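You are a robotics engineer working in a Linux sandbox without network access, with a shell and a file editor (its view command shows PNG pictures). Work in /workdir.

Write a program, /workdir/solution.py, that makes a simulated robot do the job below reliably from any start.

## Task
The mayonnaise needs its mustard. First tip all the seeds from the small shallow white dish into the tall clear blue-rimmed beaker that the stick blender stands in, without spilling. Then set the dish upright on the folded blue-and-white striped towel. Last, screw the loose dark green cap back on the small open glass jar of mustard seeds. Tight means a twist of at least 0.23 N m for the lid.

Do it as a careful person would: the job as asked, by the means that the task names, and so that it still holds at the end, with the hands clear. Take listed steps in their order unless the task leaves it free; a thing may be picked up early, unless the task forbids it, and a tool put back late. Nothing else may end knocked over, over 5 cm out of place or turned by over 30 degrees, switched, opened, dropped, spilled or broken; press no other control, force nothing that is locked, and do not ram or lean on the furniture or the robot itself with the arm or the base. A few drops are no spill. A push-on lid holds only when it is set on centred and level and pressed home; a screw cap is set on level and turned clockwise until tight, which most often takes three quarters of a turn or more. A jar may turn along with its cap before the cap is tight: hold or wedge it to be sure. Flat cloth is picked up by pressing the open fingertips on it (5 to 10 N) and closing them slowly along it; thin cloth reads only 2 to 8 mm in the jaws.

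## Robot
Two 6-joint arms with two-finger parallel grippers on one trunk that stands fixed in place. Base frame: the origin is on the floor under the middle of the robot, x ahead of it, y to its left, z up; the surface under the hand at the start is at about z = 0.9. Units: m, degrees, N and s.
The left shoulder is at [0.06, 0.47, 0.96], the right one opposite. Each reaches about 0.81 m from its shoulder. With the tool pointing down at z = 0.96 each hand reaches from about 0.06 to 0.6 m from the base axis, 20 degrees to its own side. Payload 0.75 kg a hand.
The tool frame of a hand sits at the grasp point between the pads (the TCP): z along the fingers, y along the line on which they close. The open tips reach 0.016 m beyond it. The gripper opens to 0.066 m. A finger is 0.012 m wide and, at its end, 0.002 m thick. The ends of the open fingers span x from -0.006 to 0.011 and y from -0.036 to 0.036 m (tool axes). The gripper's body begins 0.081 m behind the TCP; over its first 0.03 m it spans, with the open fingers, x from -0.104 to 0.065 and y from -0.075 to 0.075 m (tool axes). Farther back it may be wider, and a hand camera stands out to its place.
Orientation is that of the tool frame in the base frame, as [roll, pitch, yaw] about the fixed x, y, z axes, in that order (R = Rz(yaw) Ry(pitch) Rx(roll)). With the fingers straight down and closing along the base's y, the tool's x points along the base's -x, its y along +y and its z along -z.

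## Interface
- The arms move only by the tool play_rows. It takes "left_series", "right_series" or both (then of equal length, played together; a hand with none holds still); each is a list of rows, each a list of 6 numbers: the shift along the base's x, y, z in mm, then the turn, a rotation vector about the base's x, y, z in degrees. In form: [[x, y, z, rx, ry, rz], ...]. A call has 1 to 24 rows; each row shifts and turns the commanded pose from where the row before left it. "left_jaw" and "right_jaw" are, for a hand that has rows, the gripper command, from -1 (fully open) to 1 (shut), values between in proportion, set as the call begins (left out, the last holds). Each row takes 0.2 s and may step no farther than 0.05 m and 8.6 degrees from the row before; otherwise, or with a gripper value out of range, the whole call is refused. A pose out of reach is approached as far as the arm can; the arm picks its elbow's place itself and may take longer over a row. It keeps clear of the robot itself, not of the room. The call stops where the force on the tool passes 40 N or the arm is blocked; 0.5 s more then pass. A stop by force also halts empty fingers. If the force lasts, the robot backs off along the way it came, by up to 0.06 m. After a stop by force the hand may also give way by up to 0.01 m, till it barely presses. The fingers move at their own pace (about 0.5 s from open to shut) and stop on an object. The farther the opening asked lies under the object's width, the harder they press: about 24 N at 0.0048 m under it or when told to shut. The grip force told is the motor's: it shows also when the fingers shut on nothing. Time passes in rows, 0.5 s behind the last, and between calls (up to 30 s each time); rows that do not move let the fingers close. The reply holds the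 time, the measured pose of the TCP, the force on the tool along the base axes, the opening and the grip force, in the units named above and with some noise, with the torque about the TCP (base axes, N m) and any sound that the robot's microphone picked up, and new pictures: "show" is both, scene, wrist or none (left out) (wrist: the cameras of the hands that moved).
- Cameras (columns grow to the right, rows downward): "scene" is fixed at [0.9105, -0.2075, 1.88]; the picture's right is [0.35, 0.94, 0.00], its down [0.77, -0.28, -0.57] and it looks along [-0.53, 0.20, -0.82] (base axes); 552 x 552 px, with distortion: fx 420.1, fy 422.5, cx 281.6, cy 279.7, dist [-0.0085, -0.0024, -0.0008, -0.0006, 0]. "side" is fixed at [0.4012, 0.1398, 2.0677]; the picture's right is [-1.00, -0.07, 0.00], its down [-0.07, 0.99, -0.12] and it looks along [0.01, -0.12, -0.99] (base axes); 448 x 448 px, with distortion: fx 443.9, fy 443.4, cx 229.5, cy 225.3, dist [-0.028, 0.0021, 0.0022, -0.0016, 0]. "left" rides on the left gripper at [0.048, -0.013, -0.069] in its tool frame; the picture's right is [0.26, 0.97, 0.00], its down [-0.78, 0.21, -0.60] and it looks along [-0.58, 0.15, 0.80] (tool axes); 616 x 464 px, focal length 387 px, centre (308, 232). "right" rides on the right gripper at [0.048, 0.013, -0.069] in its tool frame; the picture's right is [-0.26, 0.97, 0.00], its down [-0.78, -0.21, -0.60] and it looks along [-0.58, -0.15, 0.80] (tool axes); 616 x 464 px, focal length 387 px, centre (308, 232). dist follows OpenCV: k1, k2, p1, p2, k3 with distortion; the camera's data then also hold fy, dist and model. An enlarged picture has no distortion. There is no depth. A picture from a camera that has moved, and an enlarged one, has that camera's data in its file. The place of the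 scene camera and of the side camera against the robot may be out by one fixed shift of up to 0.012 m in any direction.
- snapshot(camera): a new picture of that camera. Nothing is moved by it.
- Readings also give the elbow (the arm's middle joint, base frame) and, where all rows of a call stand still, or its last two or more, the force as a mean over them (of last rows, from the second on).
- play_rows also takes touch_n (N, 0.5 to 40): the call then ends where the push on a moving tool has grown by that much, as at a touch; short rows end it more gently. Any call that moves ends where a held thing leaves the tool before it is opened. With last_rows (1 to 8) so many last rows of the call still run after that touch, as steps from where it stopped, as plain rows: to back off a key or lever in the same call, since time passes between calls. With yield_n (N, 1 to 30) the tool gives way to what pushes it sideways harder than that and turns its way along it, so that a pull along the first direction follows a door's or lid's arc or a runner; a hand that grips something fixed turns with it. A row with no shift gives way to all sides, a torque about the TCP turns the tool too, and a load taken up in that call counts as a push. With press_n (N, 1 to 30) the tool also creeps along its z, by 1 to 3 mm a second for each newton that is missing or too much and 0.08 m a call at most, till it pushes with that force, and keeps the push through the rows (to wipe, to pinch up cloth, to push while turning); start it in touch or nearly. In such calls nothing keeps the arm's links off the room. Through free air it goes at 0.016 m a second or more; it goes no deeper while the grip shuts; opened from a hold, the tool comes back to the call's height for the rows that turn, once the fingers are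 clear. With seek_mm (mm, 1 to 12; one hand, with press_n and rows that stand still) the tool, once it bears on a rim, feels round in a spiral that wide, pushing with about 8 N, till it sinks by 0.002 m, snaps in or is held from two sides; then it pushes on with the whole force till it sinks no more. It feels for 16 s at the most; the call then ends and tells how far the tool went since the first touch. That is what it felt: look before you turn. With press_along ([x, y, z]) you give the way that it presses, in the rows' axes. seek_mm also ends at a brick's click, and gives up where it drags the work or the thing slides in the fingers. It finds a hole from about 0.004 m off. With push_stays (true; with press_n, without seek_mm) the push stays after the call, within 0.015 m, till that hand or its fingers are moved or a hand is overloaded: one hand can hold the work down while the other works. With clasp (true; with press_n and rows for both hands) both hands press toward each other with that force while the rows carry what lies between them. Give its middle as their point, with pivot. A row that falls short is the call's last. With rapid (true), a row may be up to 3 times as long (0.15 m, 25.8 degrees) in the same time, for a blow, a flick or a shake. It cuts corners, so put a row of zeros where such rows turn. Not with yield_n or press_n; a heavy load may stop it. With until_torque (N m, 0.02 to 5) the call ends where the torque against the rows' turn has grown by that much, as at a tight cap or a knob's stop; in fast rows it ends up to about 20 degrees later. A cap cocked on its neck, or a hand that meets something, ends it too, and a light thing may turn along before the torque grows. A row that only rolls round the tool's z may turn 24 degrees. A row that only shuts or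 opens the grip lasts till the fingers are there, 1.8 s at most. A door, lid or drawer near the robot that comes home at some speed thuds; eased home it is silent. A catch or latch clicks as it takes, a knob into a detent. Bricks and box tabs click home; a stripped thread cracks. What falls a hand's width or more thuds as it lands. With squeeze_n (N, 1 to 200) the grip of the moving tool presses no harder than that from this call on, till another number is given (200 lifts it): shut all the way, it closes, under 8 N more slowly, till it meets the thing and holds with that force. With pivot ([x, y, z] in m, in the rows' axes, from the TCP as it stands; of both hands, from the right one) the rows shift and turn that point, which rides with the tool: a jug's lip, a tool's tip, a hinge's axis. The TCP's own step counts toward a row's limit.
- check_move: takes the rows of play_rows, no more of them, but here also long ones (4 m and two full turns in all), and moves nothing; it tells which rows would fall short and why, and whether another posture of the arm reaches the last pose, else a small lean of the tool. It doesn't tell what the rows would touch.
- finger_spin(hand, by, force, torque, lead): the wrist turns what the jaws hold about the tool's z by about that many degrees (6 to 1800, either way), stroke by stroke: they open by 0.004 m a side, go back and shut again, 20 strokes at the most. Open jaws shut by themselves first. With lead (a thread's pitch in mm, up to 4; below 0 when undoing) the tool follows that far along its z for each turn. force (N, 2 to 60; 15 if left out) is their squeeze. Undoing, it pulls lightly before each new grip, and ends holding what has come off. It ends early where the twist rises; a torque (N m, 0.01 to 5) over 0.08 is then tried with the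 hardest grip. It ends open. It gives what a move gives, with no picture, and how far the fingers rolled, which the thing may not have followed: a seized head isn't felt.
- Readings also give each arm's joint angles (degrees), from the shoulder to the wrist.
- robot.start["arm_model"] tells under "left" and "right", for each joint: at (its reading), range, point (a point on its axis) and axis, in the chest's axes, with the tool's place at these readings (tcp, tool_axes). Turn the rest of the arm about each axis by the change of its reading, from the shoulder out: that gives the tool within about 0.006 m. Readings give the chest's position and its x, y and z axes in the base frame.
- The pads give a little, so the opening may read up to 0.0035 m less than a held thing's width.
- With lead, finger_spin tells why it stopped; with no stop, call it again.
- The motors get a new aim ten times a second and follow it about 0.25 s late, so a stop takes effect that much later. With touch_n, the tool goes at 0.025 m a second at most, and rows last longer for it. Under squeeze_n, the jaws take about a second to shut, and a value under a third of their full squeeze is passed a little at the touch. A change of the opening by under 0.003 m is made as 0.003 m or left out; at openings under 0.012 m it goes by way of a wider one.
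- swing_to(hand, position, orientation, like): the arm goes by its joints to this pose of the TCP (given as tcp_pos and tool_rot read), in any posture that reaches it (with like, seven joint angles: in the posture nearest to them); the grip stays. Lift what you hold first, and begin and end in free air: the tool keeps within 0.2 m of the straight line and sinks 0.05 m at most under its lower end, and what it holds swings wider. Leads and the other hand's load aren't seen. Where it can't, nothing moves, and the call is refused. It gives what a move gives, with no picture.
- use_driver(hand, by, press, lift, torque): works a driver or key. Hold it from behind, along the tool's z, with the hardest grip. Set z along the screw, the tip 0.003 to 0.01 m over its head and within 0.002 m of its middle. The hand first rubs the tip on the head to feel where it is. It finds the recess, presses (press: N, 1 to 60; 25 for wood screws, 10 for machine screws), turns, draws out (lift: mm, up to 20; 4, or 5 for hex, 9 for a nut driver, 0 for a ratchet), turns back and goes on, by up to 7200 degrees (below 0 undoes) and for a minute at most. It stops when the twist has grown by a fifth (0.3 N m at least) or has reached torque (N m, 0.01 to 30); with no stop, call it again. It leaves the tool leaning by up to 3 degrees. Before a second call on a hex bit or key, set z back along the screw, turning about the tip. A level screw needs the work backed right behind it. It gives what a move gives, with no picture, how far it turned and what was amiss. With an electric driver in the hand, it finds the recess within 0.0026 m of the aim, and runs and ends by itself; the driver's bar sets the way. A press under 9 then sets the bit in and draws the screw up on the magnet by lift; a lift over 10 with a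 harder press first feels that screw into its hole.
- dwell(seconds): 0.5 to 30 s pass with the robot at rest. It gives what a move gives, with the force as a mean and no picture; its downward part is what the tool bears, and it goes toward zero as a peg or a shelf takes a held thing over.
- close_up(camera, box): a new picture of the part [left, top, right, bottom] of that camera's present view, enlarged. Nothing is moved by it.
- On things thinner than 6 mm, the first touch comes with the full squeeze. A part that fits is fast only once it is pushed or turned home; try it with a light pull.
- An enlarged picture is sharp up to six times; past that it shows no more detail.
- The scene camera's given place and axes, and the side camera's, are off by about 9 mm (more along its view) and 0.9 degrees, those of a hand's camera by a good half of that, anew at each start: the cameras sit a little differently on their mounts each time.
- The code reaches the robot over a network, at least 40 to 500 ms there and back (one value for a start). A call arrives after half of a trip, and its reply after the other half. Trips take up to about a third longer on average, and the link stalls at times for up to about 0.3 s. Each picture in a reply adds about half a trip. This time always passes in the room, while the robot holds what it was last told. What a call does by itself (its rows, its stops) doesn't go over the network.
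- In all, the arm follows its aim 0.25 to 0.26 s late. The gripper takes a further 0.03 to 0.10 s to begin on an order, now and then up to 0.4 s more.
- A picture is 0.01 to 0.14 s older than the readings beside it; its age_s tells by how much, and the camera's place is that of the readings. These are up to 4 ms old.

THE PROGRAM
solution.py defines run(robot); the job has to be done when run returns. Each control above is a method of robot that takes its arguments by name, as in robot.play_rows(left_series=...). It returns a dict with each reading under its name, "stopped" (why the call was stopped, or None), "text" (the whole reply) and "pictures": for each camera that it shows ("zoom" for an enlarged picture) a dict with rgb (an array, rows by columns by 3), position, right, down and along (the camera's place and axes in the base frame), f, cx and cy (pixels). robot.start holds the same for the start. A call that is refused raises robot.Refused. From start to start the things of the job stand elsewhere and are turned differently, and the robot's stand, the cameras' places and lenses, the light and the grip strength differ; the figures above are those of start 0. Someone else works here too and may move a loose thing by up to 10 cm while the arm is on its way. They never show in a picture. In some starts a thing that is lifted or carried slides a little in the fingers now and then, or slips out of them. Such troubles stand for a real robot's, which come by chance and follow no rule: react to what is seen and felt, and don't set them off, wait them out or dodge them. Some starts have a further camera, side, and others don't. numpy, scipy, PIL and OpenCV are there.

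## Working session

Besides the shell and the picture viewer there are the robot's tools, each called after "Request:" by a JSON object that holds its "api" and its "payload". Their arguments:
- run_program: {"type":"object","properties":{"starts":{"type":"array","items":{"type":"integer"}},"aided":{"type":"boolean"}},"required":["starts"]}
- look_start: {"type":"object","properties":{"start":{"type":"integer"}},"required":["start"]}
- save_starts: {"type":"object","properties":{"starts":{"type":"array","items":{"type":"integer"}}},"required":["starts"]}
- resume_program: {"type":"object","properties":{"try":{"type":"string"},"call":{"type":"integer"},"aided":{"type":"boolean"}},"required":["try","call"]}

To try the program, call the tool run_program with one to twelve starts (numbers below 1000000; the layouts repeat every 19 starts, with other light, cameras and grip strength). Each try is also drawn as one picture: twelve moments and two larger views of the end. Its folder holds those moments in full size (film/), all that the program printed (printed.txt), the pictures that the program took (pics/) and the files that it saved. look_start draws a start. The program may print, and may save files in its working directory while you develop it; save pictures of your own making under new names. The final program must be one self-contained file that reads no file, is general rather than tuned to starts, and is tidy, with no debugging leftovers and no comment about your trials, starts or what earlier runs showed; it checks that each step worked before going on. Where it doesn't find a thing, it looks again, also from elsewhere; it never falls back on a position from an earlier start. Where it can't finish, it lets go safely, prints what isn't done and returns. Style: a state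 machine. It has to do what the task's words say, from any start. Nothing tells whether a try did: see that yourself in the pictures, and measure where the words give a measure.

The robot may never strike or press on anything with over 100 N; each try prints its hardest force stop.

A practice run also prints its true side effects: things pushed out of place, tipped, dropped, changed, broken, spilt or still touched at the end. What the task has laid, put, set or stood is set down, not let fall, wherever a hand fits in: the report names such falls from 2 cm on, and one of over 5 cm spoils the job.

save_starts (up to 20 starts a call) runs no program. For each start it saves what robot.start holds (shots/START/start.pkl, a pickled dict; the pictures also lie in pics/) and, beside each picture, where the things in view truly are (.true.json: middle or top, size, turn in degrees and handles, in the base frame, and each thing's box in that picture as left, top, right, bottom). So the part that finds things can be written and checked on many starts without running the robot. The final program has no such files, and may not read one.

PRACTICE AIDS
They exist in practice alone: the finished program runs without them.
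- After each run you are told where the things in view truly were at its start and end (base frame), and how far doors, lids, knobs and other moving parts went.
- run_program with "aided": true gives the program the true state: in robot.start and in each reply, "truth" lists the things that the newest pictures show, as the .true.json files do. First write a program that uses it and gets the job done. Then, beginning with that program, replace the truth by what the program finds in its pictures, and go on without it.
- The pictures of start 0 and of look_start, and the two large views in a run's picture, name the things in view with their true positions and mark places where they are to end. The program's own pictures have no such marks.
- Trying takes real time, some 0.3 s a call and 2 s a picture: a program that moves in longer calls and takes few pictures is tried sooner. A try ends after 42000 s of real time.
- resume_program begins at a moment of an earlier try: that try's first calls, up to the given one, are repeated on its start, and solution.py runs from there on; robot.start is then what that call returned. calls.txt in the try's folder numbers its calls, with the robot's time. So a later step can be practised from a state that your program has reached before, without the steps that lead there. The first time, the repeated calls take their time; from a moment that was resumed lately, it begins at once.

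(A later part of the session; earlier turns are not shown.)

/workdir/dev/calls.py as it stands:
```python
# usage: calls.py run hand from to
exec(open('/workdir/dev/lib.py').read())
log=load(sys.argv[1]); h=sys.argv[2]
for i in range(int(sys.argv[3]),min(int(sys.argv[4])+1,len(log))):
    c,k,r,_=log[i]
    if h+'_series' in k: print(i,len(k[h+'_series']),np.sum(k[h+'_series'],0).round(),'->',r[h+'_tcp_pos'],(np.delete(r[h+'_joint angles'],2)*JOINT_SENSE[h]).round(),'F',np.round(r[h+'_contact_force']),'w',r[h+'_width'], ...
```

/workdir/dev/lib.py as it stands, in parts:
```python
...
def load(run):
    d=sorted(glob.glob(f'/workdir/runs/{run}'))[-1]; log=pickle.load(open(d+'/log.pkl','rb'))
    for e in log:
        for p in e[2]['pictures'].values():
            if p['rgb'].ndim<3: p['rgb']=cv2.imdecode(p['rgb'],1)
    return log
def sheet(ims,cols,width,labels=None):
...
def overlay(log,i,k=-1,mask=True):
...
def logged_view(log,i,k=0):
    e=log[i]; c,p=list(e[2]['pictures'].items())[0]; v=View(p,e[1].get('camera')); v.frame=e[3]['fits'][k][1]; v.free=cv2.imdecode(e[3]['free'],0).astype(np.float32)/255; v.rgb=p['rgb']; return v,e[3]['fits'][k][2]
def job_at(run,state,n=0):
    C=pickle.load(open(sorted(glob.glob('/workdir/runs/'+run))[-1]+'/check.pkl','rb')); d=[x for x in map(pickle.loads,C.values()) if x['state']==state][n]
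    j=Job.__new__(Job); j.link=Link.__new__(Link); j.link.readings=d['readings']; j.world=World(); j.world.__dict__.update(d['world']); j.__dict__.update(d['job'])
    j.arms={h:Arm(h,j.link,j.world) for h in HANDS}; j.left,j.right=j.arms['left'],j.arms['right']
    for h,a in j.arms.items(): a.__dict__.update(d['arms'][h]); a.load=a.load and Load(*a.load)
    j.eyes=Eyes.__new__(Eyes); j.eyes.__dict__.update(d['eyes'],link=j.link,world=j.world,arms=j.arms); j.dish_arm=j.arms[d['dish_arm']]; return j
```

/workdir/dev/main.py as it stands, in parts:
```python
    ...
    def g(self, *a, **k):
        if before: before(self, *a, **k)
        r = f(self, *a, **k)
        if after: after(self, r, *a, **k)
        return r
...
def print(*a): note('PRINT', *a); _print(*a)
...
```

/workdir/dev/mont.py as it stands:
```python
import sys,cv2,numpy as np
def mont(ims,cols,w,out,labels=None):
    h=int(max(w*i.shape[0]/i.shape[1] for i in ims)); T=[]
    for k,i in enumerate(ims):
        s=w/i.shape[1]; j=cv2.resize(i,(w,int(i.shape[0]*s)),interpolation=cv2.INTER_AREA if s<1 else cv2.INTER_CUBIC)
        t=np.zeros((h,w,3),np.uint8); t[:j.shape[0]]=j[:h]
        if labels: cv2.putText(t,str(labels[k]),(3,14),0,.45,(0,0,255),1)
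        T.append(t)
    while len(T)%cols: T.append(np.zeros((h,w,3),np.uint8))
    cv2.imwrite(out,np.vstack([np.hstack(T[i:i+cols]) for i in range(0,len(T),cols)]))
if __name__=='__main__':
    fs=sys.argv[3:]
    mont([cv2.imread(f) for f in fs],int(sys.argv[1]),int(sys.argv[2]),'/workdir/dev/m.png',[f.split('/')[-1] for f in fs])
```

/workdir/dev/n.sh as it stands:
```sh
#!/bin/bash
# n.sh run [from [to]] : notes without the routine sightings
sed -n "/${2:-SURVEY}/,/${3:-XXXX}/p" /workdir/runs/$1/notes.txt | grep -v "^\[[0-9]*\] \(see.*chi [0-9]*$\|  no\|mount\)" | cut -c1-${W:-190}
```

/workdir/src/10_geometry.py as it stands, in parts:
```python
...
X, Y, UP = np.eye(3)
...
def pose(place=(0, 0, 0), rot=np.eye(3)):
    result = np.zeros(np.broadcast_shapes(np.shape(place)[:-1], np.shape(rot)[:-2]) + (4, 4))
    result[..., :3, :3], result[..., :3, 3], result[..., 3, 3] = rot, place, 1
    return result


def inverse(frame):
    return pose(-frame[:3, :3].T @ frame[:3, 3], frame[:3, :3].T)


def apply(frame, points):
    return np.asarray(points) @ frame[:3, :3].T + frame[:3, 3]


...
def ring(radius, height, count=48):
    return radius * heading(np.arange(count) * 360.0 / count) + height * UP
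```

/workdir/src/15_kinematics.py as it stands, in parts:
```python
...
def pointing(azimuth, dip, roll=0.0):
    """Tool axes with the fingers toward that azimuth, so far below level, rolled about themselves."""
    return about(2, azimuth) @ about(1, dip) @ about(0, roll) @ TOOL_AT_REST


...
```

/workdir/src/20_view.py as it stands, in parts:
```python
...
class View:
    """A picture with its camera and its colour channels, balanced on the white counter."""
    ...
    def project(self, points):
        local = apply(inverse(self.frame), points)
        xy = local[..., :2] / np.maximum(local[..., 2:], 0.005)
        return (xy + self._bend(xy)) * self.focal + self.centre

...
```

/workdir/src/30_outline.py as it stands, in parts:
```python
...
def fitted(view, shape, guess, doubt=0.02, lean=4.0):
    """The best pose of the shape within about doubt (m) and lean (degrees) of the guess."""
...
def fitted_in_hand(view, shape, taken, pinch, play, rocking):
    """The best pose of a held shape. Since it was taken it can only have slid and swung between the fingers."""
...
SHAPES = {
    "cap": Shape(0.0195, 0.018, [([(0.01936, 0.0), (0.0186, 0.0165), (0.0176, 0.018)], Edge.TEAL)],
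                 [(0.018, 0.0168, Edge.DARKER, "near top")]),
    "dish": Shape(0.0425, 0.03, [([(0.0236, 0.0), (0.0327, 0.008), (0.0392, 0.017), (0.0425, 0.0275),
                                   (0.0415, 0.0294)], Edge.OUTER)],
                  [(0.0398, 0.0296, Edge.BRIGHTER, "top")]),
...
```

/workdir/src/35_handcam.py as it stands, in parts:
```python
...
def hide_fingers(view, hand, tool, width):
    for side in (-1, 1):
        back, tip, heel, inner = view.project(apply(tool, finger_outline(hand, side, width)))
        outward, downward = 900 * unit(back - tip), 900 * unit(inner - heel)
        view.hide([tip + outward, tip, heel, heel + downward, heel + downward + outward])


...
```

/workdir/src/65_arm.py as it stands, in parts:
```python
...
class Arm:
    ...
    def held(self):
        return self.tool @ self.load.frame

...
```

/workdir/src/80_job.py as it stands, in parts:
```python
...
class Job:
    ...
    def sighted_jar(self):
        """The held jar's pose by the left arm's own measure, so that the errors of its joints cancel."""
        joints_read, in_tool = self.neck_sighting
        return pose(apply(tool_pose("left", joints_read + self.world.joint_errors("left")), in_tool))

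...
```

```bash
cd /workdir && dev/n.sh 021_start42 SIGHT_NECK | cut -c1-110 | head -48; dev/n.sh 021_start44 CARRY_CAP | cut -c1-110 | head -32
```

```text
[130] ===== SIGHT_NECK t 211.000
[139] not on jar m0.21 s1.00 [ 9.7  4.1 88.9] tilt 1.6 turned 0 
[145] PRINT SIGHT_NECK: the jar's neck doesn't show clearly
[145] ===== RECOVER t 230.100
[147] ===== SIGHT_NECK t 233.700
[154] not on jar m0.25 s1.00 [ 8.7  2.6 90.8] tilt 1.4 turned 0 
[160] PRINT SIGHT_NECK: the jar's neck doesn't show clearly
[160] ===== RECOVER t 250.500
[162] ===== SIGHT_NECK t 254.000
[170] not on jar m0.22 s1.00 [ 7.8  4.  88.7] tilt 1.7 turned 0 
[176] PRINT SIGHT_NECK: the jar's neck doesn't show clearly
[176] ===== RECOVER t 272.500
[179] ===== SIGHT_NECK t 278.000
[187] not on jar m0.15 s1.00 [ 6.6 -1.3 87.2] tilt 1.5 turned 0 
[193] twist 0.07
[193] ===== GRIP_CAP t 294.400
[211] held cap m1.00 s0.78 w38.2 F25 [ 0.9  0.1 19.1] [0.422 0.201 0.935] tilt 2 | 
[211] ===== CARRY_CAP t 321.200
[213] held cap m1.00 s0.77 w38.0 F26 [ 0.8  0.2 19.2] [0.402 0.121 1.025] tilt 1 | 
[213] ===== CENTRE_CAP t 327.200
[217] cap at [ -0.4  -1.4 106.4] m0.98 tilt 3 in hand [ 1.1  0.2 19.4] 
[218] mouth [1.6 6. ] clear 0.14 jar m0.63 s0.35 [-0.3 -1.1] z 0.8811
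[222] cap at [  0.9  -0.  106.1] m0.94 tilt 2 in hand [ 1.3  0.2 19.4] 
[223] mouth [1.4 5.6] clear 0.14 jar m0.58 s0.36 [ 0.  -1.5] z 0.8806
[227] cap at [ -0.    0.2 105.6] m0.89 tilt 2 in hand [ 1.4  0.3 19.2] 
[228] mouth [1.  5.2] clear 0.13 jar m0.59 s0.35 [ 0.3 -1.1] z 0.8806
[232] cap at [  2.    0.3 103.5] m0.46 tilt 5 in hand [ 0.   0.3 19.5] 
[233] mouth [-6.4 -5.8] clear 0.11 jar m0.70 s0.35 [-0.4 -1.6] z 0.8793
[233] ===== SEAT_CAP t 351.500
[235] cap at [  2.   -0.4 102.8] m0.43 tilt 1 in hand [-0.2  0.2 19.4] 
[235] stir 1.700
[237] cap at [  3.4  -1.5 102.4] m0.41 tilt 4 in hand [-0.8  0.1 19.2] 
[237] stir 3.200
[239] cap at [  3.8  -2.  102.3] m0.36 tilt 4 in hand [-0.8  0.1 19.2] 
[240] ===== CENTRE_CAP t 368.400
[244] cap at [ -0.5   0.8 101.5] m0.43 tilt 0 in hand [-0.7  0.2 19. ] 
[245] mouth [-1.6 -1.2] clear 0.14 jar m0.64 s0.40 [-1.  0.] z 0.8859
[249] cap at [ -0.5   0.4 101.6] m0.43 tilt 1 in hand [-0.9  0.2 19.3] 
[250] mouth [-3.  -1.2] clear 0.15 jar m0.54 s0.49 [2.2 2.1] z 0.8929
[254] cap at [ -1.    0.3 101.4] m0.42 tilt 0 in hand [-0.8  0.2 19.2] 
[255] mouth [-0.6  0.2] clear 0.12 jar m0.61 s0.41 [-0.3  1. ] z 0.8898
[259] cap at [ -0.4  -0.9 101.3] m0.43 tilt 0 in hand [-0.6  0.3 19. ] 
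[260] mouth [-1.4  2.2] clear 0.09 jar m0.65 s0.36 [ 1.2 -0. ] z 0.8814
[260] ===== SEAT_CAP t 390.700
[262] cap at [ -0.1  -0.  100.9] m0.45 tilt 1 in hand [-0.8  0.2 19.2] 
[262] stir 1.700
[264] cap at [ -0.8   1.8 101.4] m0.48 tilt 3 in hand [-0.5  0.2 19.4] 
[264] stir 3.200
[158] ===== CARRY_CAP t 247.800
[160] held cap m0.91 s0.79 w38.0 F33 [ 1.3 -0.1 21.4] [0.327 0.204 1.024] tilt 1 | 
[160] ===== CENTRE_CAP t 253.000
[164] cap at [ -0.4  -0.5 107.2] m0.93 tilt 1 in hand [ 1.7 -0.1 21.4] 
[165] mouth [7.  4.6] clear 0.37 jar m0.92 s0.42 [-1.9  0.4] z 0.9005
[169] cap at [  1.1   0.1 103.9] m0.93 tilt 0 in hand [ 1.7 -0.2 21.6] 
[170] mouth [4.4 2.8] clear 0.17 jar m0.78 s0.44 [-2.7 -4. ] z 0.9026
[173] cap at [ -0.2  -0.5 102.8] m0.94 tilt 0 in hand [ 1.6 -0.2 21.7] 
[174] mouth [3.8 2.6] clear 0.17 jar m0.76 s0.42 [-3.8 -4.9] z 0.9022
[176] cap at [ -0.4  -0.9 103.7] m0.94 tilt 0 in hand [ 1.6 -0.2 21.7] 
[177] mouth [0.6 6.4] clear 0.15 jar m0.77 s0.41 [-4.  -5.8] z 0.9028
[177] ===== SEAT_CAP t 270.600
[179] cap at [  0.7  -1.1 100.1] m0.92 tilt 1 in hand [ 1.7 -0.2 21.6] 
[179] stir 1.700
[181] cap at [ 0.4 -0.9 99.7] m0.92 tilt 1 in hand [ 1.8 -0.2 21.6] 
[181] stir 3.200
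[183] cap at [ 0.2 -0.2 99.3] m0.92 tilt 1 in hand [ 2.  -0.2 21.6] 
[184] ===== CENTRE_CAP t 286.800
[187] cap at [ -0.5  -0.4 102.7] m0.92 tilt 0 in hand [ 1.9 -0.2 21.7] 
[188] mouth [0.2 5.6] clear 0.18 jar m0.71 s0.41 [-3.4 -5. ] z 0.9015
[192] cap at [ -0.4  -0.4 103.3] m0.93 tilt 0 in hand [ 2.  -0.2 21.6] 
[193] mouth [-5.  -5.2] clear 0.15 jar m0.77 s0.42 [-3.7 -5.2] z 0.9016
[195] cap at [ -0.   -0.1 103.1] m0.92 tilt 0 in hand [ 2.  -0.2 21.6] 
[196] mouth [-5.2 -5.4] clear 0.16 jar m0.73 s0.42 [-3.4 -5. ] z 0.9017
[198] cap at [ -0.2   0.  103.6] m0.93 tilt 0 in hand [ 2.  -0.2 21.6] 
[199] mouth [0.6 6.8] clear 0.15 jar m0.77 s0.42 [-3.6 -5.4] z 0.9018
[199] ===== SEAT_CAP t 299.700
[201] cap at [  0.9  -0.6 100.7] m0.91 tilt 1 in hand [ 2.  -0.2 21.6] 
[201] stir 1.700
[203] cap at [  2.   -0.7 100.3] m0.92 tilt 1 in hand [ 2.  -0.2 21.6] 
[203] stir 3.200
[205] cap at [  2.4  -0.8 100.3] m0.89 tilt 1 in hand [ 2.1 -0.1 21.5] 
```

```bash
cd /workdir && cat > dev/ovs.py <<'EOF'
# usage: ovs.py size cols run:i,j,k run:i ...
exec(open('/workdir/dev/lib.py').read())
ims=[];lab=[]
for a in sys.argv[3:]:
    run,idx=a.split(':'); log=load(run)
    for i in map(int,idx.split(',')):
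        f=log[i][3].get('fits',[None])[0]
        if f: print(run,i,f[0],log[i][1].get('camera'),f'm{f[5]:.2f} s{f[6]:.2f}',(f[4][:3,3]*1e3).round(1),np.degrees(f[4][:2,2]).round(1),'guess',(f[2][:3,3]*1e3).round())
        ims.append(overlay(log,i,0)); lab.append(f'{run} {i}')
sheet(ims,int(sys.argv[2]),int(sys.argv[1]),lab)
EOF
grep -E "^\[(9[5-9]|1[0-3][0-9])\]" runs/021_start42/notes.txt | cut -c1-100; python dev/ovs.py 380 4 021_start42:141,189,218,233 021_start44:139,143,165,170
```

```text
[96] see dish right m0.91 s1.00 c0.00 [ 0.403 -0.235  0.917] chi 2
[98] see towel scene m0.69 s0.98 c0.29 [ 0.405 -0.238  0.901] chi 0
[98] ===== HOLD_JAR t 148.700
[100] see jar right m0.89 s1.00 c0.48 [0.487 0.152 0.901] chi 6
[105]   no jar right m0.75 s0.29 c0.00 [0.49  0.156 0.902] 
[105]   no jar right m0.44 s0.47 c0.31 [0.599 0.125 0.903] 
[105]   no jar right m0.66 s0.21 c0.28 [0.501 0.086 0.902] 
[107] see jar scene m0.88 s0.77 c0.72 [0.487 0.152 0.901] chi 4
[109] see jar right m0.90 s0.55 c1.00 [0.487 0.152 0.901] chi 2
[130] ===== SIGHT_NECK t 211.000
[132]   no jar scene m0.71 s0.34 c0.48 [0.39  0.128 0.875] 
[134] see jar side m0.84 s0.65 c0.61 [0.407 0.129 0.901] chi 40
[139] not on jar m0.21 s1.00 [ 9.7  4.1 88.9] tilt 1.6 turned 0 
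021_start42 141 jar left m0.28 s0.75 [397.4 126.7 892.9] [-0.  0.] guess [407. 129. 901.]
021_start42 189 jar left m0.33 s0.82 [408.3 117.7 902. ] [-0.  0.] guess [407. 129. 901.]
021_start42 218 jar right m0.63 s0.35 [395.6 112.5 881.1] [-0.3 -1.1] guess [402. 120. 886.]
021_start42 233 jar right m0.70 s0.35 [395.7 112.8 879.3] [-0.4 -1.6] guess [402. 119. 885.]
021_start44 139 jar left m0.76 s0.54 [328.6 201.7 890.5] [-0.  0.] guess [329. 205. 900.]
021_start44 143 jar left m0.82 s0.57 [327.5 202.4 899.4] [-0.1 -0.1] guess [329. 205. 900.]
021_start44 165 jar right m0.92 s0.42 [331.4 207.4 900.5] [-1.9  0.4] guess [330. 204. 901.]
021_start44 170 jar right m0.78 s0.44 [329.5 210.8 902.6] [-2.7 -4. ] guess [327. 206. 903.]
```

View /workdir/dev/m.png

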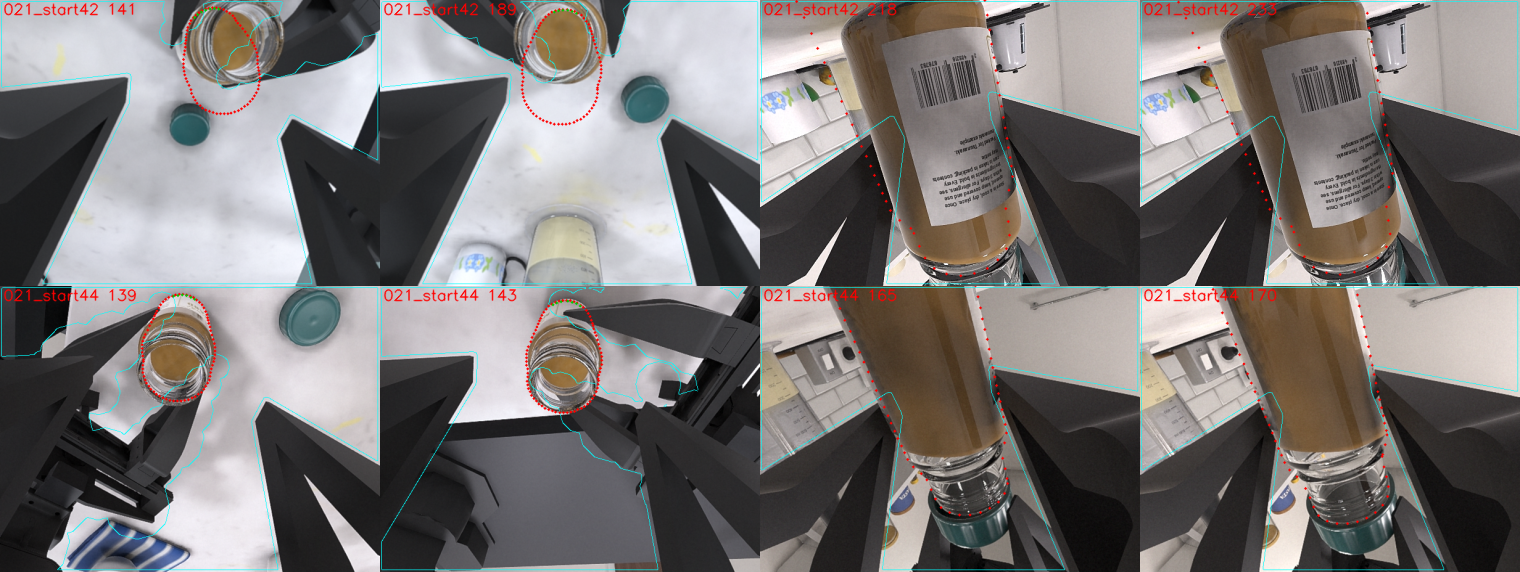

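```bash
cd /workdir && python dev/calls.py 021_start42 right 108 131; python - <<'EOF'
exec(open('/workdir/dev/lib.py').read())
log=load('021_start42')
print([(i,log[i][2]['right_tcp_pos'],log[i][2]['right_width']) for i in (135,137,146,160,192,216) if 'right_tcp_pos' in log[i][2]])
log=load('021_start44'); ims=[]
for i in (165,170):
    v,_=logged_view(log,i); m=log[i][3]['mouth']; im=cv2.resize(v.rgb,None,fx=3,fy=3,interpolation=cv2.INTER_CUBIC); im=(255*(im/255.)**.6).astype(np.uint8)
    for p,c in ((m['point'],(255,255,0)),(m['point']+m['r'][0],(255,0,0))):
        for u in v.project(p+ring(.0193,0,40)): cv2.circle(im,tuple((u*3).astype(int).tolist()),2,c,-1)
    f=log[i][3]['fits'][0][4]
    for u in v.project(apply(f,ring(.0171,.0985,40))): cv2.circle(im,tuple((u*3).astype(int).tolist()),2,(0,255,0),-1)
    ims.append(im[750:1392,780:1500])
sheet(ims,2,600)
EOF
```

```text
108 8 [  0.   1. -52.  -4.   2.   0.] -> [0.4241, 0.1132, 0.9811] [ 61.  38.  82.  27. -24. -25.] F [ 1. -2.  4.] w 0.0657 
110 12 [43. 49. -1.  0.  0. -1.] -> [0.465, 0.1618, 0.9751] [ 60.  51.  57.  46. -14. -46.] F [-13. -15.   5.] w 0.0657 
111 6 [  1.  -2. -10.  -0.  -0.  -0.] -> [0.4649, 0.1626, 0.9677] [ 60.  52.  58.  44. -15. -43.] F [-4. -6.  4.] w 0.0657 
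112 5 [ 2. -1.  1.  0. -0. -0.] -> [0.4668, 0.1612, 0.9688] [ 60.  52.  58.  42. -16. -42.] F [-1. -0.  4.] w 0.0657 
113 6 [-1.  1. 13.  1. -0.  0.] -> [0.4673, 0.1609, 0.9687] [ 60.  52.  58.  44. -16. -43.] F [-3. -4.  1.] w 0.0418 
114 6 [ 0.  0.  0.  0. -0. -0.] -> [0.4664, 0.1616, 0.9696] [ 60.  52.  58.  42. -16. -42.] F [ 0. -1.  0.] w 0.0448 
115 6 [-0.  0.  0.  0. -0. -0.] -> [0.4665, 0.1616, 0.9697] [ 60.  52.  58.  44. -16. -43.] F [ -7. -10.   2.] w 0.0409 
116 6 [ 0. -0. 20.  1. -1. -0.] -> [0.4672, 0.1616, 0.9696] [ 60.  52.  57.  46. -15. -45.] F [-4. -4. -5.] w 0.0409 
117 5 [-1. -0.  8.  0. -1.  0.] -> [0.4671, 0.1617, 0.9711] [ 60.  52.  57.  46. -15. -46.] F [ 6.  9. -9.] w 0.0409 
118 5 [-0. -2.  1. -0. -0. -0.] -> [0.4669, 0.1615, 0.9715] [ 60.  52.  57.  46. -15. -46.] F [ 14.  17. -12.] w 0.0409 
119 5 [-0. -0.  6.  0. -0.  0.] -> [0.4676, 0.1603, 0.9762] [ 60.  51.  57.  48. -15. -48.] F [  7.  10. -11.] w 0.0409 
120 14 [-90. -27.  -2.   2.   0.   2.] -> [0.3786, 0.1327, 0.9873] [ 67.  38.  83.  34. -28. -31.] F [10. 18. -7.] w 0.0414 
121 6 [  3.  -1. -29.  -3.   1.  -1.] -> [0.3794, 0.1315, 0.9874] [ 67.  38.  83.  36. -29. -32.] F [2. 0. 4.] w 0.0414 
122 6 [  4.  -2. -10.  -1.   0.  -0.] -> [0.3796, 0.1315, 0.9871] [ 67.  38.  83.  37. -28. -33.] F [-0.  5.  5.] w 0.0414 
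123 6 [ 1. -1. -9. -0.  1. -0.] -> [0.3808, 0.1308, 0.9867] [ 67.  38.  83.  36. -28. -32.] F [ 2.  9. 10.] w 0.0412 
124 6 [ 0. -1. -9. -1.  0. -0.] -> [0.3827, 0.129, 0.9861] [ 67.  38.  83.  37. -29. -34.] F [-0.  3. 11.] w 0.041 
125 5 [-1.  1. -8. -1.  0.  1.] -> [0.3828, 0.1295, 0.9859] [ 66.  38.  83.  36. -28. -32.] F [-3. -1. 15.] w 0.041 
126 5 [-4.  2. -7. -1.  0.  0.] -> [0.3828, 0.1297, 0.9855] [ 66.  38.  83.  36. -29. -33.] F [-1. -4. 16.] w 0.041 
127 7 [ -2.   0. -15.  -0.   1.   0.] -> [0.3824, 0.1307, 0.9847] [ 66.  38.  83.  35. -29. -32.] F [ 1.  0. 24.] w 0.0409 
128 6 [ -3.  -1. -16.  -1.   1.   0.] -> [0.3828, 0.1299, 0.9784] [ 66.  38.  83.  36. -29. -32.] F [ 0. -5. 25.] w 0.0399 
129 6 [-3.  0. -8. -1.  0.  1.] -> [0.3816, 0.13, 0.9704] [ 66.  39.  83.  35. -29. -31.] F [ 5.  3. 26.] w 0.0401 
130 6 [ 2.  0.  5.  1. -0. -0.] -> [0.3812, 0.1298, 0.9681] [ 66.  39.  83.  35. -29. -31.] F [ 2. -2. 23.] w 0.0397 
[(135, [0.3814, 0.1296, 0.967], 0.0397), (137, [0.3816, 0.1295, 0.9655], 0.0397), (146, [0.3813, 0.1294, 0.9634], 0.0397), (192, [0.3804, 0.1299, 0.9578], 0.0397), (216, [0.3805, 0.1299, 0.9553], 0.0399)]
```

View /workdir/dev/m.png

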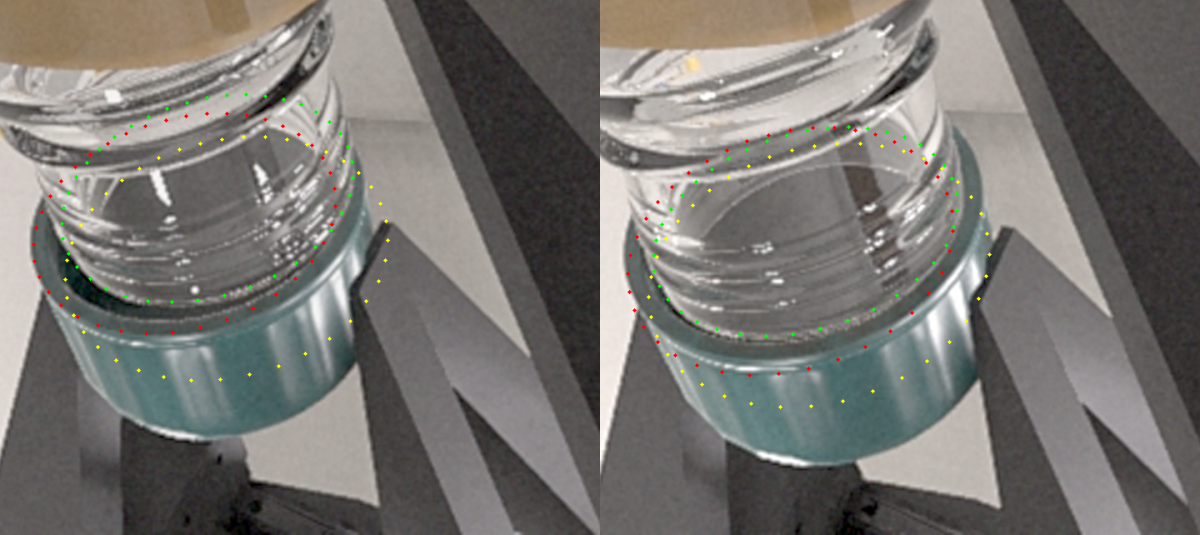

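```bash
cd /workdir && cat > dev/t68.py <<'EOF'
exec(open('/workdir/dev/lib.py').read())
import os,re
for d in sorted(sum([glob.glob('/workdir/runs/'+a) for a in sys.argv[1:]],[])):
    run=os.path.basename(d)
    try: j=job_at(run,'SCREW_CAP'); g=job_at(run,'GRIP_CAP')
    except Exception: continue
    log=pickle.load(open(d+'/log.pkl','rb')); C=pickle.load(open(d+'/check.pkl','rb')); k=[k for k,b in C.items() if pickle.loads(b)['state']=='GRIP_CAP'][0]
    true=j.left.held[:3,3]-[0,0,.089]; cz=j.world.counter_z; out=[]
    shift=j.__class__.sighted_jar(type('x',(),dict(neck_sighting=g.neck_sighting,world=j.world))())[:3,3]-g.sighted_jar()[:3,3]
    for e in log[k-5:k+1]:
        for f in e[3].get('fits',[]):
            if f[0]=='jar':
                eye=f[1][:3,3]; s=apply(f[4],.09*UP)-eye; p=eye+s*(cz+.09-eye[2])/s[2]-.09*UP
                out.append(f"m{f[5]:.2f} {((f[4][:3,3]+shift-true)*1e3).round().astype(int)}>{((p+shift-true)[:2]*1e3).round().astype(int)}")
    print(run[:3],run[9:],f"counter {(cz-true[2])*1e3:.1f}",*out)
EOF
python dev/t68.py '017*' '018*' '021*' 2>&1 | tail -22
```

```text
017 0 counter 1.9 m0.87 [-1 -1 -1]>[-2  0] m0.81 [-1  0  0]>[-1  0] m0.92 [-1 -1 -1]>[ 0 -1]
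017 3 counter 1.0 m0.95 [ 3  0 -1]>[3 0] m0.81 [4 1 0]>[4 1] m0.82 [4 1 0]>[4 1]
017 4 counter 1.4 m0.88 [-1 -2  1]>[-1 -2] m0.70 [-1 -1  1]>[-1 -1] m0.88 [1 0 4]>[0 0]
017 9 counter 1.0 m0.81 [ 0 -1 -1]>[-1  0] m0.71 [ 0 -2 -1]>[ 1 -1] m0.84 [ 0 -2  0]>[ 1 -2]
018 11 counter -0.2 m0.86 [ 0 -1 -1]>[ 0 -1] m0.76 [-1 -1 -1]>[ 0 -1] m0.91 [-1 -1 -1]>[ 0 -1]
018 14 counter 1.0 m0.97 [ 0 -2  0]>[-1 -1] m0.78 [ 1 -2  1]>[ 0 -1] m0.80 [ 1 -1  1]>[2 0]
018 15 counter 1.1 m0.96 [-1 -1  0]>[-1 -1] m0.60 [  4 -11  -9]>[ 3 -6] m0.94 [1 0 2]>[0 0]
018 16 counter 1.3 m0.89 [ 0 -2 -1]>[-1 -1] m0.82 [-1 -2  0]>[ 0 -2] m0.95 [-1 -2 -1]>[ 0 -2]
018 17 counter 1.8 m0.78 [-1  0 -1]>[-2  1] m0.98 [0 0 3]>[0 0] m0.96 [ 0 -1  0]>[ 1 -1]
018 18 counter 0.8 m0.79 [ 1 -1 -1]>[ 0 -1] m0.68 [ 0 -2  0]>[ 1 -2] m0.86 [ 0 -2 -1]>[ 0 -3]
018 6 counter 1.7 m0.66 [0 1 2]>[0 0] m0.55 [ 2 -1 -4]>[3 1] m0.76 [ 2 -1 -1]>[ 2 -1]
018 8 counter 0.7 m1.00 [-1 -1  0]>[-1 -1] m0.94 [0 0 0]>[0 0] m0.86 [0 0 1]>[0 0]
021 39 counter -0.8 m0.83 [ 0  0 -1]>[0 0] m0.82 [ 0 -1  0]>[ 0 -1] m0.98 [ 0 -2 -1]>[ 0 -2]
021 41 counter 1.9 m0.97 [ 0 -1  1]>[-1 -1] m0.78 [ 0 -1  1]>[ 0 -1] m0.92 [-1 -1  0]>[-1 -1]
021 43 counter 1.2 m0.84 [0 0 1]>[0 0] m0.89 [ 1  0 -2]>[1 1] m0.76 [ 0 -1 -2]>[1 0]
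021 45 counter 1.4 m0.97 [-3 -1  1]>[-3 -1] m0.79 [-2  0  0]>[-3  1] m0.72 [ 0  0 -2]>[0 2]
021 46 counter 0.6 m0.88 [ 0 -1  0]>[ 0 -1] m0.85 [ 1 -1  1]>[ 1 -1] m0.96 [ 1 -2 -1]>[ 2 -2]
021 47 counter 0.8 m0.99 [ 0 -1  1]>[-1 -1] m0.77 [ 1 -2  0]>[ 1 -1] m0.72 [ 0 -2 -1]>[ 1 -1]
021 48 counter 0.0 m0.94 [ 0 -1  1]>[ 0 -1] m0.92 [ 0 -1  0]>[ 0 -1] m0.88 [-1  0  1]>[-1  0]
```

```bash
cd /workdir && dev/n.sh 021_start41 SEAT_CAP | cut -c1-120 | head -24; grep -E "^\[(6[5-9]|7[0-9]|80)\]" runs/021_start48/notes.txt | cut -c1-100; for r in runs/021*; do echo -n "$(basename $r | cut -c10-) $(grep -c "== SEAT_CAP" $r/notes.txt)/$(grep -c "stir" $r/notes.txt)  "; done
```

```text
[141] ===== SEAT_CAP t 221.800
[143] cap at [  0.4  -1.  100.6] m0.98 tilt 1 in hand [ 3.6 -0.1 20.7] 
[143] stir 1.700
[145] cap at [  0.1  -0.6 100.3] m1.00 tilt 1 in hand [ 3.7 -0.1 20.7] 
[145] stir 3.200
[147] cap at [ -0.5  -2.1 100.4] m0.97 tilt 1 in hand [ 3.7 -0.2 20.8] 
[148] ===== CENTRE_CAP t 238.600
[152] cap at [ -0.3   0.1 100.4] m1.00 tilt 1 in hand [ 3.8 -0.1 20.7] 
[153] mouth [-0.8 -1.4] clear 0.32 jar m0.89 s0.32 [ 0.  -1.4] z 0.9012
[157] cap at [ -0.6  -0.  102.4] m1.00 tilt 0 in hand [ 3.7 -0.2 20.7] 
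[158] mouth [-5. -1.] clear 0.22 jar m0.76 s0.47 [-0.9 -1.6] z 0.9073
[160] cap at [ -0.6  -0.2 102.8] m1.00 tilt 0 in hand [ 3.7 -0.2 20.7] 
[161] mouth [-5.  -1.4] clear 0.22 jar m0.75 s0.47 [-0.8 -1.6] z 0.9074
[163] cap at [ -0.4  -0.6 103.3] m0.99 tilt 0 in hand [ 3.7 -0.2 20.7] 
[164] mouth [-4.8 -1.6] clear 0.20 jar m0.76 s0.47 [-0.9 -1.7] z 0.9073
[164] ===== SEAT_CAP t 255.200
[166] cap at [ 0.8 -0.4 99.8] m1.00 tilt 0 in hand [ 3.9 -0.2 20.7] 
[166] stir 1.700
[168] cap at [ 1.1  1.3 96.7] m1.00 tilt 1 in hand [ 3.9 -0.1 20.7] 
[170] cap at [-0.9 -0.2 88. ] m0.99 tilt 1 in hand [ 4.  -0.1 20.7] 
[170] ===== SCREW_CAP t 266.700
[173] not on jar m0.22 s0.82 [  6.    5.4 100.1] tilt 0.3 turned 0 
[173] PRINT SCREW_CAP: the cap doesn't show on the jar
[173] ===== RECOVER t 270.700
[65] held dish m0.91 s0.54 w8.5 F33 depth 12.0 [ 0.311 -0.     0.953] tilt 0 | 
[70] ===== PINCH_DISH t 119.800
[72]   no dish right m0.42 s0.94 c0.00 [ 0.333 -0.014  0.878] 
[72]   no dish right m0.35 s0.12 c1.00 [0.177 0.021 0.891] 
[72]   no dish right m0.17 s0.76 c0.00 [ 0.258 -0.003  0.917] 
[74] see dish scene m0.99 s0.82 c0.00 [ 0.34  -0.047  0.9  ] chi 1
[76] see dish right m0.90 s1.00 c0.00 [ 0.339 -0.047  0.901] chi 2
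[78] see dish right m0.98 s0.78 c0.00 [ 0.339 -0.047  0.901] chi 4
39 2/2  40 0/0  41 2/3  42 14/28  43 1/0  44 14/28  45 2/3  46 2/2  47 1/0  48 1/0  
```

```bash
cd /workdir && grep -E "^\[(17[3-9]|1[89][0-9]|20[0-9])\]" runs/021_start41/notes.txt | cut -c1-90; python dev/ovs.py 380 4 021_start41:141,153,158,173 021_start48:72,76
```

```text
[173] not on jar m0.22 s0.82 [  6.    5.4 100.1] tilt 0.3 turned 0 
[173] PRINT SCREW_CAP: the cap doesn't show on the jar
[173] ===== RECOVER t 270.700
[176] ===== SIGHT_NECK t 276.500
[178]   no jar scene m0.70 s0.77 c0.53 [0.366 0.064 0.941] chi 131
[180]   no jar side m1.00 s0.05 c0.00 [0.318 0.078 0.897] 
[184] on jar m0.96 s1.00 [ 2.5  5.1 88.7] tilt 6.3 turned 0 
[184] ===== SCREW_CAP t 283.400
[187] on jar m0.98 s1.00 [-0.  -0.2 89.2] tilt 6.2 turned 0 
[196] ===== SCREW_CAP t 312.300
[199] not on jar m0.22 s1.00 [ 1.5  0.  98.9] tilt 0.1 turned 120 
[199] PRINT SCREW_CAP: the cap doesn't show on the jar
[199] ===== RECOVER t 318.800
[202] ===== SIGHT_NECK t 324.600
[204]   no jar scene m0.74 s0.77 c0.52 [0.361 0.069 0.938] chi 123
[206]   no jar side m0.47 s0.17 c0.00 [0.323 0.077 0.898] 
[209] on jar m0.97 s1.00 [ 1.1  5.  87.6] tilt 6.3 turned 120 
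[209] ===== SCREW_CAP t 329.700
021_start41 141 jar right m0.73 s0.46 [343.  103.7 907. ] [-1.  -1.7] guess [341. 106. 901.]
021_start41 153 jar right m0.89 s0.32 [335.5  99.6 901.2] [ 0.  -1.4] guess [341. 106. 901.]
021_start41 158 jar right m0.76 s0.47 [343.  103.3 907.3] [-0.9 -1.6] guess [341. 106. 901.]
021_start41 173 cap left m0.22 s0.82 [347.5 109.2 999.5] [-0.2 -0.2] guess [342. 104. 988.]
021_start48 72 dish right m0.42 s0.94 [333.1 -14.3 878.4] [-0.6 -1.1] guess [310.   0. 900.]
021_start48 76 dish right m0.90 s1.00 [331.8 -45.6 903. ] [ 1.7 -1.1] guess [340. -47. 900.]
```

View /workdir/dev/m.png

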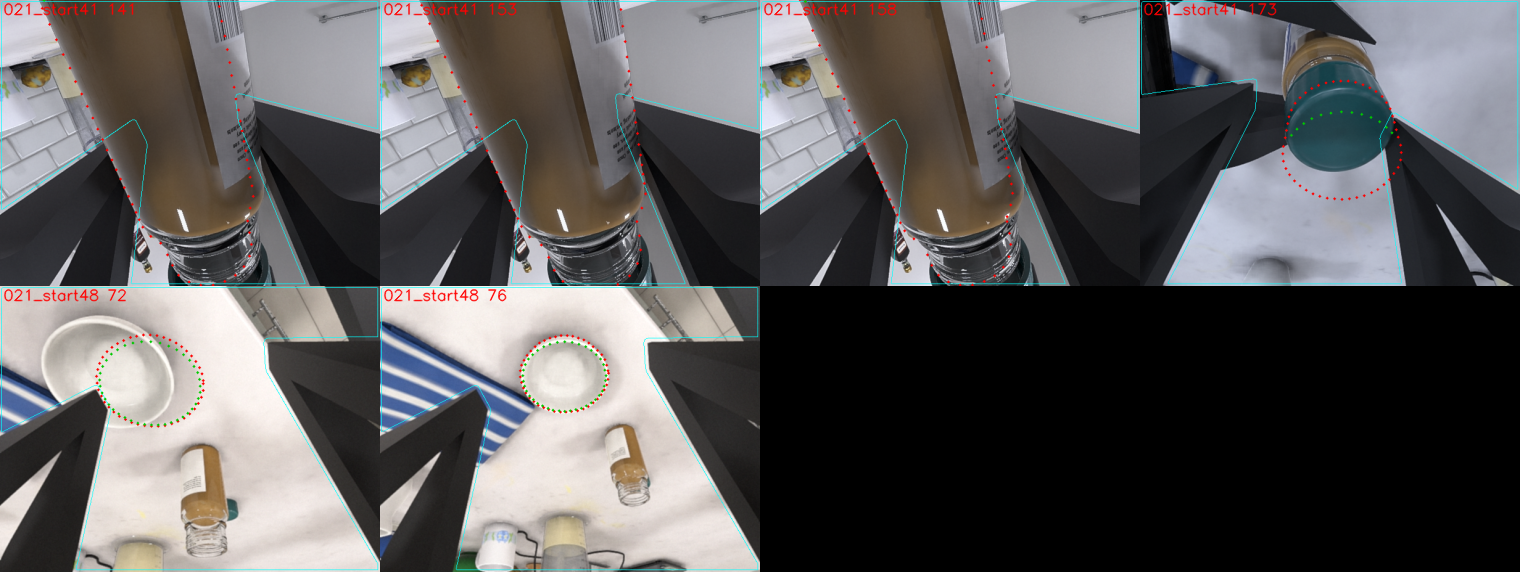

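```bash
cd /workdir && cat > dev/t69.py <<'EOF'
exec(open('/workdir/dev/lib.py').read())
log=load('021_start41')
for i in (173,199,184,187):
    v,g=logged_view(log,i)
    for doubt,lean in ((.01,3.5),(.01,8.),(.016,3.5),(.016,6),(.025,3.5)):
        f=fitted(v,SHAPES['cap'],g,doubt,lean); print(i,doubt,lean,f'm{f.match:.2f}',((f.place-g[:3,3])*1e3).round(1),np.degrees(f.axis[:2]).round(1))
EOF
python dev/t69.py | head -10; python dev/calls.py 021_start41 right 82 100; python dev/calls.py 021_start41 left 165 173;  python - <<'EOF'
import pickle
log=pickle.load(open('/workdir/runs/021_start41/log.pkl','rb'))
for i in (100,120,135,142,146,165,167,169,171,172,190,230,250):
    r=log[i][2]
    if 'right_width' in r: print(i,r['right_tcp_pos'],r['right_joint angles'],r['right_width'],r['right_contact_force'])
EOF
```

```text
173 0.01 3.5 m0.22 [ 6.   5.4 11.1] [-0.2 -0.2]
173 0.01 8.0 m0.94 [2.7 4.  0.2] [3.9 5.7]
173 0.016 3.5 m0.47 [ -3.7   2.7 -20.4] [1.  3.8]
173 0.016 6 m0.48 [ -3.5   2.6 -21.5] [-1.9  4.4]
173 0.025 3.5 m0.23 [ 15.6   6.4 -14.3] [-3.5  5.1]
199 0.01 3.5 m0.22 [1.5 0.  9.9] [-0.   0.1]
199 0.01 8.0 m0.96 [-1.5 -0.8 -1.5] [4.6 4.9]
199 0.016 3.5 m0.27 [  7.   -2.2 -10.9] [2.3 1.1]
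199 0.016 6 m0.96 [-1.5 -0.8 -1.5] [4.5 4.8]
199 0.025 3.5 m0.24 [ 1.4  0.1 10.3] [0.1 0.1]
82 5 [ 5.  1. -2. -1.  1. -1.] -> [0.3061, 0.0424, 1.0125] [ 69.  17. 113.  23. -37. -23.] F [ -5. -15.   2.] w 0.0661 
86 7 [ -3.   6. -37.  -3.   1.   1.] -> [0.3027, 0.0484, 0.9754] [ 69.  21. 113.  21. -37. -22.] F [ -6. -14.   3.] w 0.0661 
87 5 [ 5. -3. -1. -0.  0. -1.] -> [0.3059, 0.0473, 0.9753] [ 69.  21. 113.  22. -37. -22.] F [ -4. -10.   3.] w 0.0661 
89 9 [27. 56. -1.  1.  0.  1.] -> [0.3324, 0.1028, 0.9728] [ 68.  31.  98.  21. -32. -23.] F [ -8. -18.   2.] w 0.0661 
90 4 [ 1.  0. -3.  1. -0. -0.] -> [0.334, 0.103, 0.9688] [ 68.  31.  98.  21. -33. -23.] F [ -6. -14.   5.] w 0.0661 
91 6 [-2. -1.  6.  0. -0.  0.] -> [0.3335, 0.1035, 0.9692] [ 68.  31.  98.  21. -33. -22.] F [-1. -1.  0.] w 0.0413 
92 6 [-0.  0.  0.  0. -0.  0.] -> [0.3334, 0.1036, 0.9695] [ 68.  31.  98.  21. -33. -22.] F [-1. -2. -0.] w 0.0437 
93 6 [-0.  0.  0.  0. -0. -0.] -> [0.3333, 0.1038, 0.9695] [ 68.  31.  98.  21. -33. -22.] F [-1. -2. -0.] w 0.0395 
94 6 [ 0.  0. -6. -0.  0.  0.] -> [0.3333, 0.104, 0.9695] [ 68.  31.  98.  21. -33. -22.] F [ -4. -10.   1.] w 0.0395 
165 7 [  1.   2. -12.   0.   0.  -0.] -> [0.3442, 0.1084, 1.02] [-54.  21.  69.   4.  91. -20.] F [  9. -13.  16.] w 0.0378 
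167 22 [-1.  0.  0.  0.  0. -0.] -> [0.3446, 0.11, 1.0168] [-54.  21.  70.   4.  90. -20.] F [ 3. -5.  5.] w 0.0378 
169 7 [-1.  1.  4. -2. -2. -0.] -> [0.3436, 0.1098, 1.0082] [-54.  20.  72.   5.  88. -20.] F [ 14. -18.   6.] w 0.0378 
171 6 [ 1. -1. -5.  0.  0.  0.] -> [0.3439, 0.1101, 1.0084] [-54.  20.  72.   5.  88. -20.] F [-1.  2. -4.] w 0.0536 
172 4 [ 0.  0.  0. -0. -0.  0.] -> [0.3439, 0.11, 1.0087] [-54.  20.  72.   5.  88. -20.] F [-3.  5. -5.] w 0.0536 
100 [0.3337, 0.1046, 0.9695] [68.0, 31.5, 0.0, 97.3, 21.2, -32.5, -22.2] 0.0395 [-2.2, -5.0, 2.2]
120 [0.3337, 0.1054, 0.9696] [68.0, 31.6, 0.0, 97.1, 21.2, -32.5, -22.3] 0.0395 [-1.2, -0.3, 1.9]
135 [0.3337, 0.1055, 0.9696] [68.1, 31.6, 0.0, 97.1, 21.2, -32.5, -22.3] 0.0395 [1.3, 2.4, 2.5]
142 [0.3337, 0.1053, 0.9696] [68.1, 31.6, 0.0, 97.2, 21.2, -32.5, -22.3] 0.0395 [1.4, 2.7, 1.2]
146 [0.3341, 0.105, 0.9696] [68.0, 31.6, 0.0, 97.2, 21.3, -32.6, -22.2] 0.0395 [1.0, 2.3, 2.0]
165 [0.3337, 0.105, 0.9695] [68.1, 31.6, 0.0, 97.2, 21.2, -32.6, -22.5] 0.0395 [1.4, 1.2, 1.9]
167 [0.3337, 0.1051, 0.9695] [68.1, 31.6, 0.0, 97.2, 21.2, -32.6, -22.4] 0.0395 [0.9, 0.0, 1.6]
169 [0.334, 0.1049, 0.9692] [68.0, 31.6, 0.0, 97.2, 21.2, -32.6, -22.7] 0.0395 [-0.4, 0.9, 1.5]
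171 [0.3339, 0.1049, 0.9693] [68.0, 31.6, 0.0, 97.2, 21.2, -32.6, -22.5] 0.0392 [-0.3, -1.0, 2.1]
172 [0.3339, 0.1049, 0.9693] [68.0, 31.6, 0.0, 97.2, 21.2, -32.6, -22.5] 0.0392 [0.6, -0.2, 1.9]
190 [0.3338, 0.1049, 0.9693] [68.0, 31.6, 0.0, 97.2, 21.2, -32.6, -22.4] 0.0392 [0.8, 0.5, 1.1]
230 [0.3327, 0.1058, 0.969] [68.1, 31.6, 0.0, 97.2, 21.1, -32.5, -22.4] 0.0395 [0.2, 1.4, 2.0]
250 [0.2963, 0.0551, 0.982] [70.3, 21.6, 0.0, 112.4, 21.8, -38.2, -21.1] 0.0658 [7.1, 16.9, -7.7]
```

```bash
cd /workdir && cat > dev/t70.py <<'EOF'
exec(open('/workdir/dev/lib.py').read())
import os,re
for d in sorted(sum([glob.glob('/workdir/runs/'+a) for a in sys.argv[1:]],[])):
    run=os.path.basename(d)
    try: g=job_at(run,'GRIP_CAP')
    except Exception: continue
    log=pickle.load(open(d+'/log.pkl','rb')); e=[e for e in log if 'mouth' in e[3]][0]; p=dict(e[2]['pictures']['right']); p['rgb']=cv2.imdecode(p['rgb'],1); v=View(p,'right'); out=[]
    m=g.world.mount['right']
    for h,dip,back in ((.059,10,.004),(.065,10,.004),(.065,6,.004),(.065,6,.007)):
        rot=pointing(0,dip); v.frame=pose(h*UP-back*rot[:,2],rot)@m; out.append(int(v.project(ring(.0195,.104))[:,1].max()))
    f=e[3]['fits'][0]; tool=f[1]@inverse(m); v.frame=f[1]; hide_fingers(v,'right',tool,g.right.width)
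    h=fitted_in_hand(v,SHAPES['jar'],f[2],tool,0.001,1.5)
    rel=lambda fr:(apply(inverse(tool)@fr,.059*UP)*1e3).round()
    print(run[:3],run[9:],(m[:3,3]*1e3).round(),out,'actual',int(v.project(apply(f[4],ring(.0195,.104)))[:,1].max()),'taken',rel(f[2]),f'fit m{f[5]:.2f}',rel(f[4]),f'ih m{h.match:.2f}',rel(h.frame),'w',g.right.width)
EOF
python dev/t70.py '017*' '018*' '021*' 2>&1 | tail -22
```

```text
017 0 [ 43.  14. -70.] [411, 393, 387, 375] actual 417 taken [2. 0. 4.] fit m0.91 [3. 0. 1.] ih m0.88 [1. 0. 1.] w 0.0413
017 3 [ 44.  11. -71.] [403, 385, 379, 368] actual 423 taken [1. 1. 4.] fit m0.77 [ 3. -1. -1.] ih m0.66 [2. 1. 4.] w 0.0396
017 4 [ 47.  14. -68.] [426, 409, 402, 390] actual 436 taken [ 1. -0.  4.] fit m0.94 [4. 0. 0.] ih m0.77 [-0. -0.  1.] w 0.0407
017 9 [ 48.  15. -73.] [411, 394, 388, 377] actual 433 taken [-1.  1.  3.] fit m0.88 [-2.  0. -1.] ih m0.84 [-3.  0. -1.] w 0.0411
018 11 [ 49.  19. -74.] [409, 392, 386, 376] actual 419 taken [-0. -0.  4.] fit m0.92 [ 2. -0.  1.] ih m0.84 [-1. -0.  3.] w 0.0412
018 14 [ 51.   8. -69.] [422, 405, 399, 387] actual 426 taken [1. 0. 3.] fit m0.93 [2. 1. 2.] ih m0.95 [1. 0. 2.] w 0.0418
018 15 [ 54.  12. -77.] [401, 385, 380, 369] actual 407 taken [1. 0. 4.] fit m0.84 [2. 0. 0.] ih m0.89 [1. 0. 1.] w 0.0413
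018 16 [ 45.  11. -67.] [421, 403, 396, 384] actual 435 taken [ 2. -0.  4.] fit m0.92 [ 1. -0.  1.] ih m0.85 [2. 0. 3.] w 0.041
018 17 [ 49.  12. -67.] [433, 416, 409, 397] actual 432 taken [0. 0. 4.] fit m0.92 [-0. -0.  4.] ih m0.92 [0. 0. 4.] w 0.0414
018 18 [ 44.  13. -62.] [450, 432, 424, 411] actual 465 taken [ 2. -2.  4.] fit m0.86 [-2. -1.  3.] ih m0.80 [ 0. -0.  3.] w 0.0411
018 6 [ 47.  12. -69.] [417, 400, 393, 382] actual 408 taken [2. 0. 3.] fit m0.91 [3. 0. 4.] ih m0.91 [3. 0. 4.] w 0.042
018 8 [ 47.   9. -69.] [416, 398, 392, 380] actual 433 taken [1. 1. 3.] fit m0.89 [ 4.  0. -2.] ih m0.61 [2. 1. 3.] w 0.0411
021 39 [ 44.  11. -71.] [407, 389, 383, 372] actual 419 taken [-1. -1.  4.] fit m0.88 [ 1. -0.  1.] ih m0.86 [-2. -1.  2.] w 0.0412
021 41 [ 50.  12. -63.] [452, 435, 427, 414] actual 501 taken [ 1. -0.  4.] fit m0.90 [ 2. -0. -5.] ih m0.56 [4. 0. 6.] w 0.0395
021 42 [ 52.  15. -68.] [431, 414, 408, 396] actual 476 taken [ 1. -0.  4.] fit m0.63 [ 8. -0. -7.] ih m0.52 [ 3. -0.  4.] w 0.0397
021 43 [ 54.  15. -73.] [420, 404, 398, 387] actual 427 taken [ 1. -1.  3.] fit m0.89 [3. 0. 1.] ih m0.83 [ 1. -0.  2.] w 0.0414
021 44 [ 49.  15. -74.] [404, 387, 382, 371] actual 394 taken [-0. -1.  4.] fit m0.92 [0. 0. 7.] ih m0.84 [ 7. -0.  6.] w 0.0426
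021 45 [ 51.  15. -83.] [375, 359, 355, 346] actual 378 taken [ 0. -0.  4.] fit m0.85 [ 3. -0.  2.] ih m0.86 [ 1. -0.  3.] w 0.0416
021 46 [ 50.   9. -79.] [384, 367, 363, 353] actual 387 taken [0. 1. 4.] fit m0.87 [3. 0. 1.] ih m0.74 [3. 0. 3.] w 0.041
021 47 [ 45.  10. -65.] [430, 412, 405, 392] actual 445 taken [-1.  0.  4.] fit m0.87 [-0.  0.  1.] ih m0.90 [-3.  0.  1.] w 0.0411
021 48 [ 41.  13. -71.] [399, 381, 375, 363] actual 403 taken [1. 1. 4.] fit m0.86 [ 2. -1.  2.] ih m0.81 [ 4. -0.  3.] w 0.0415
```

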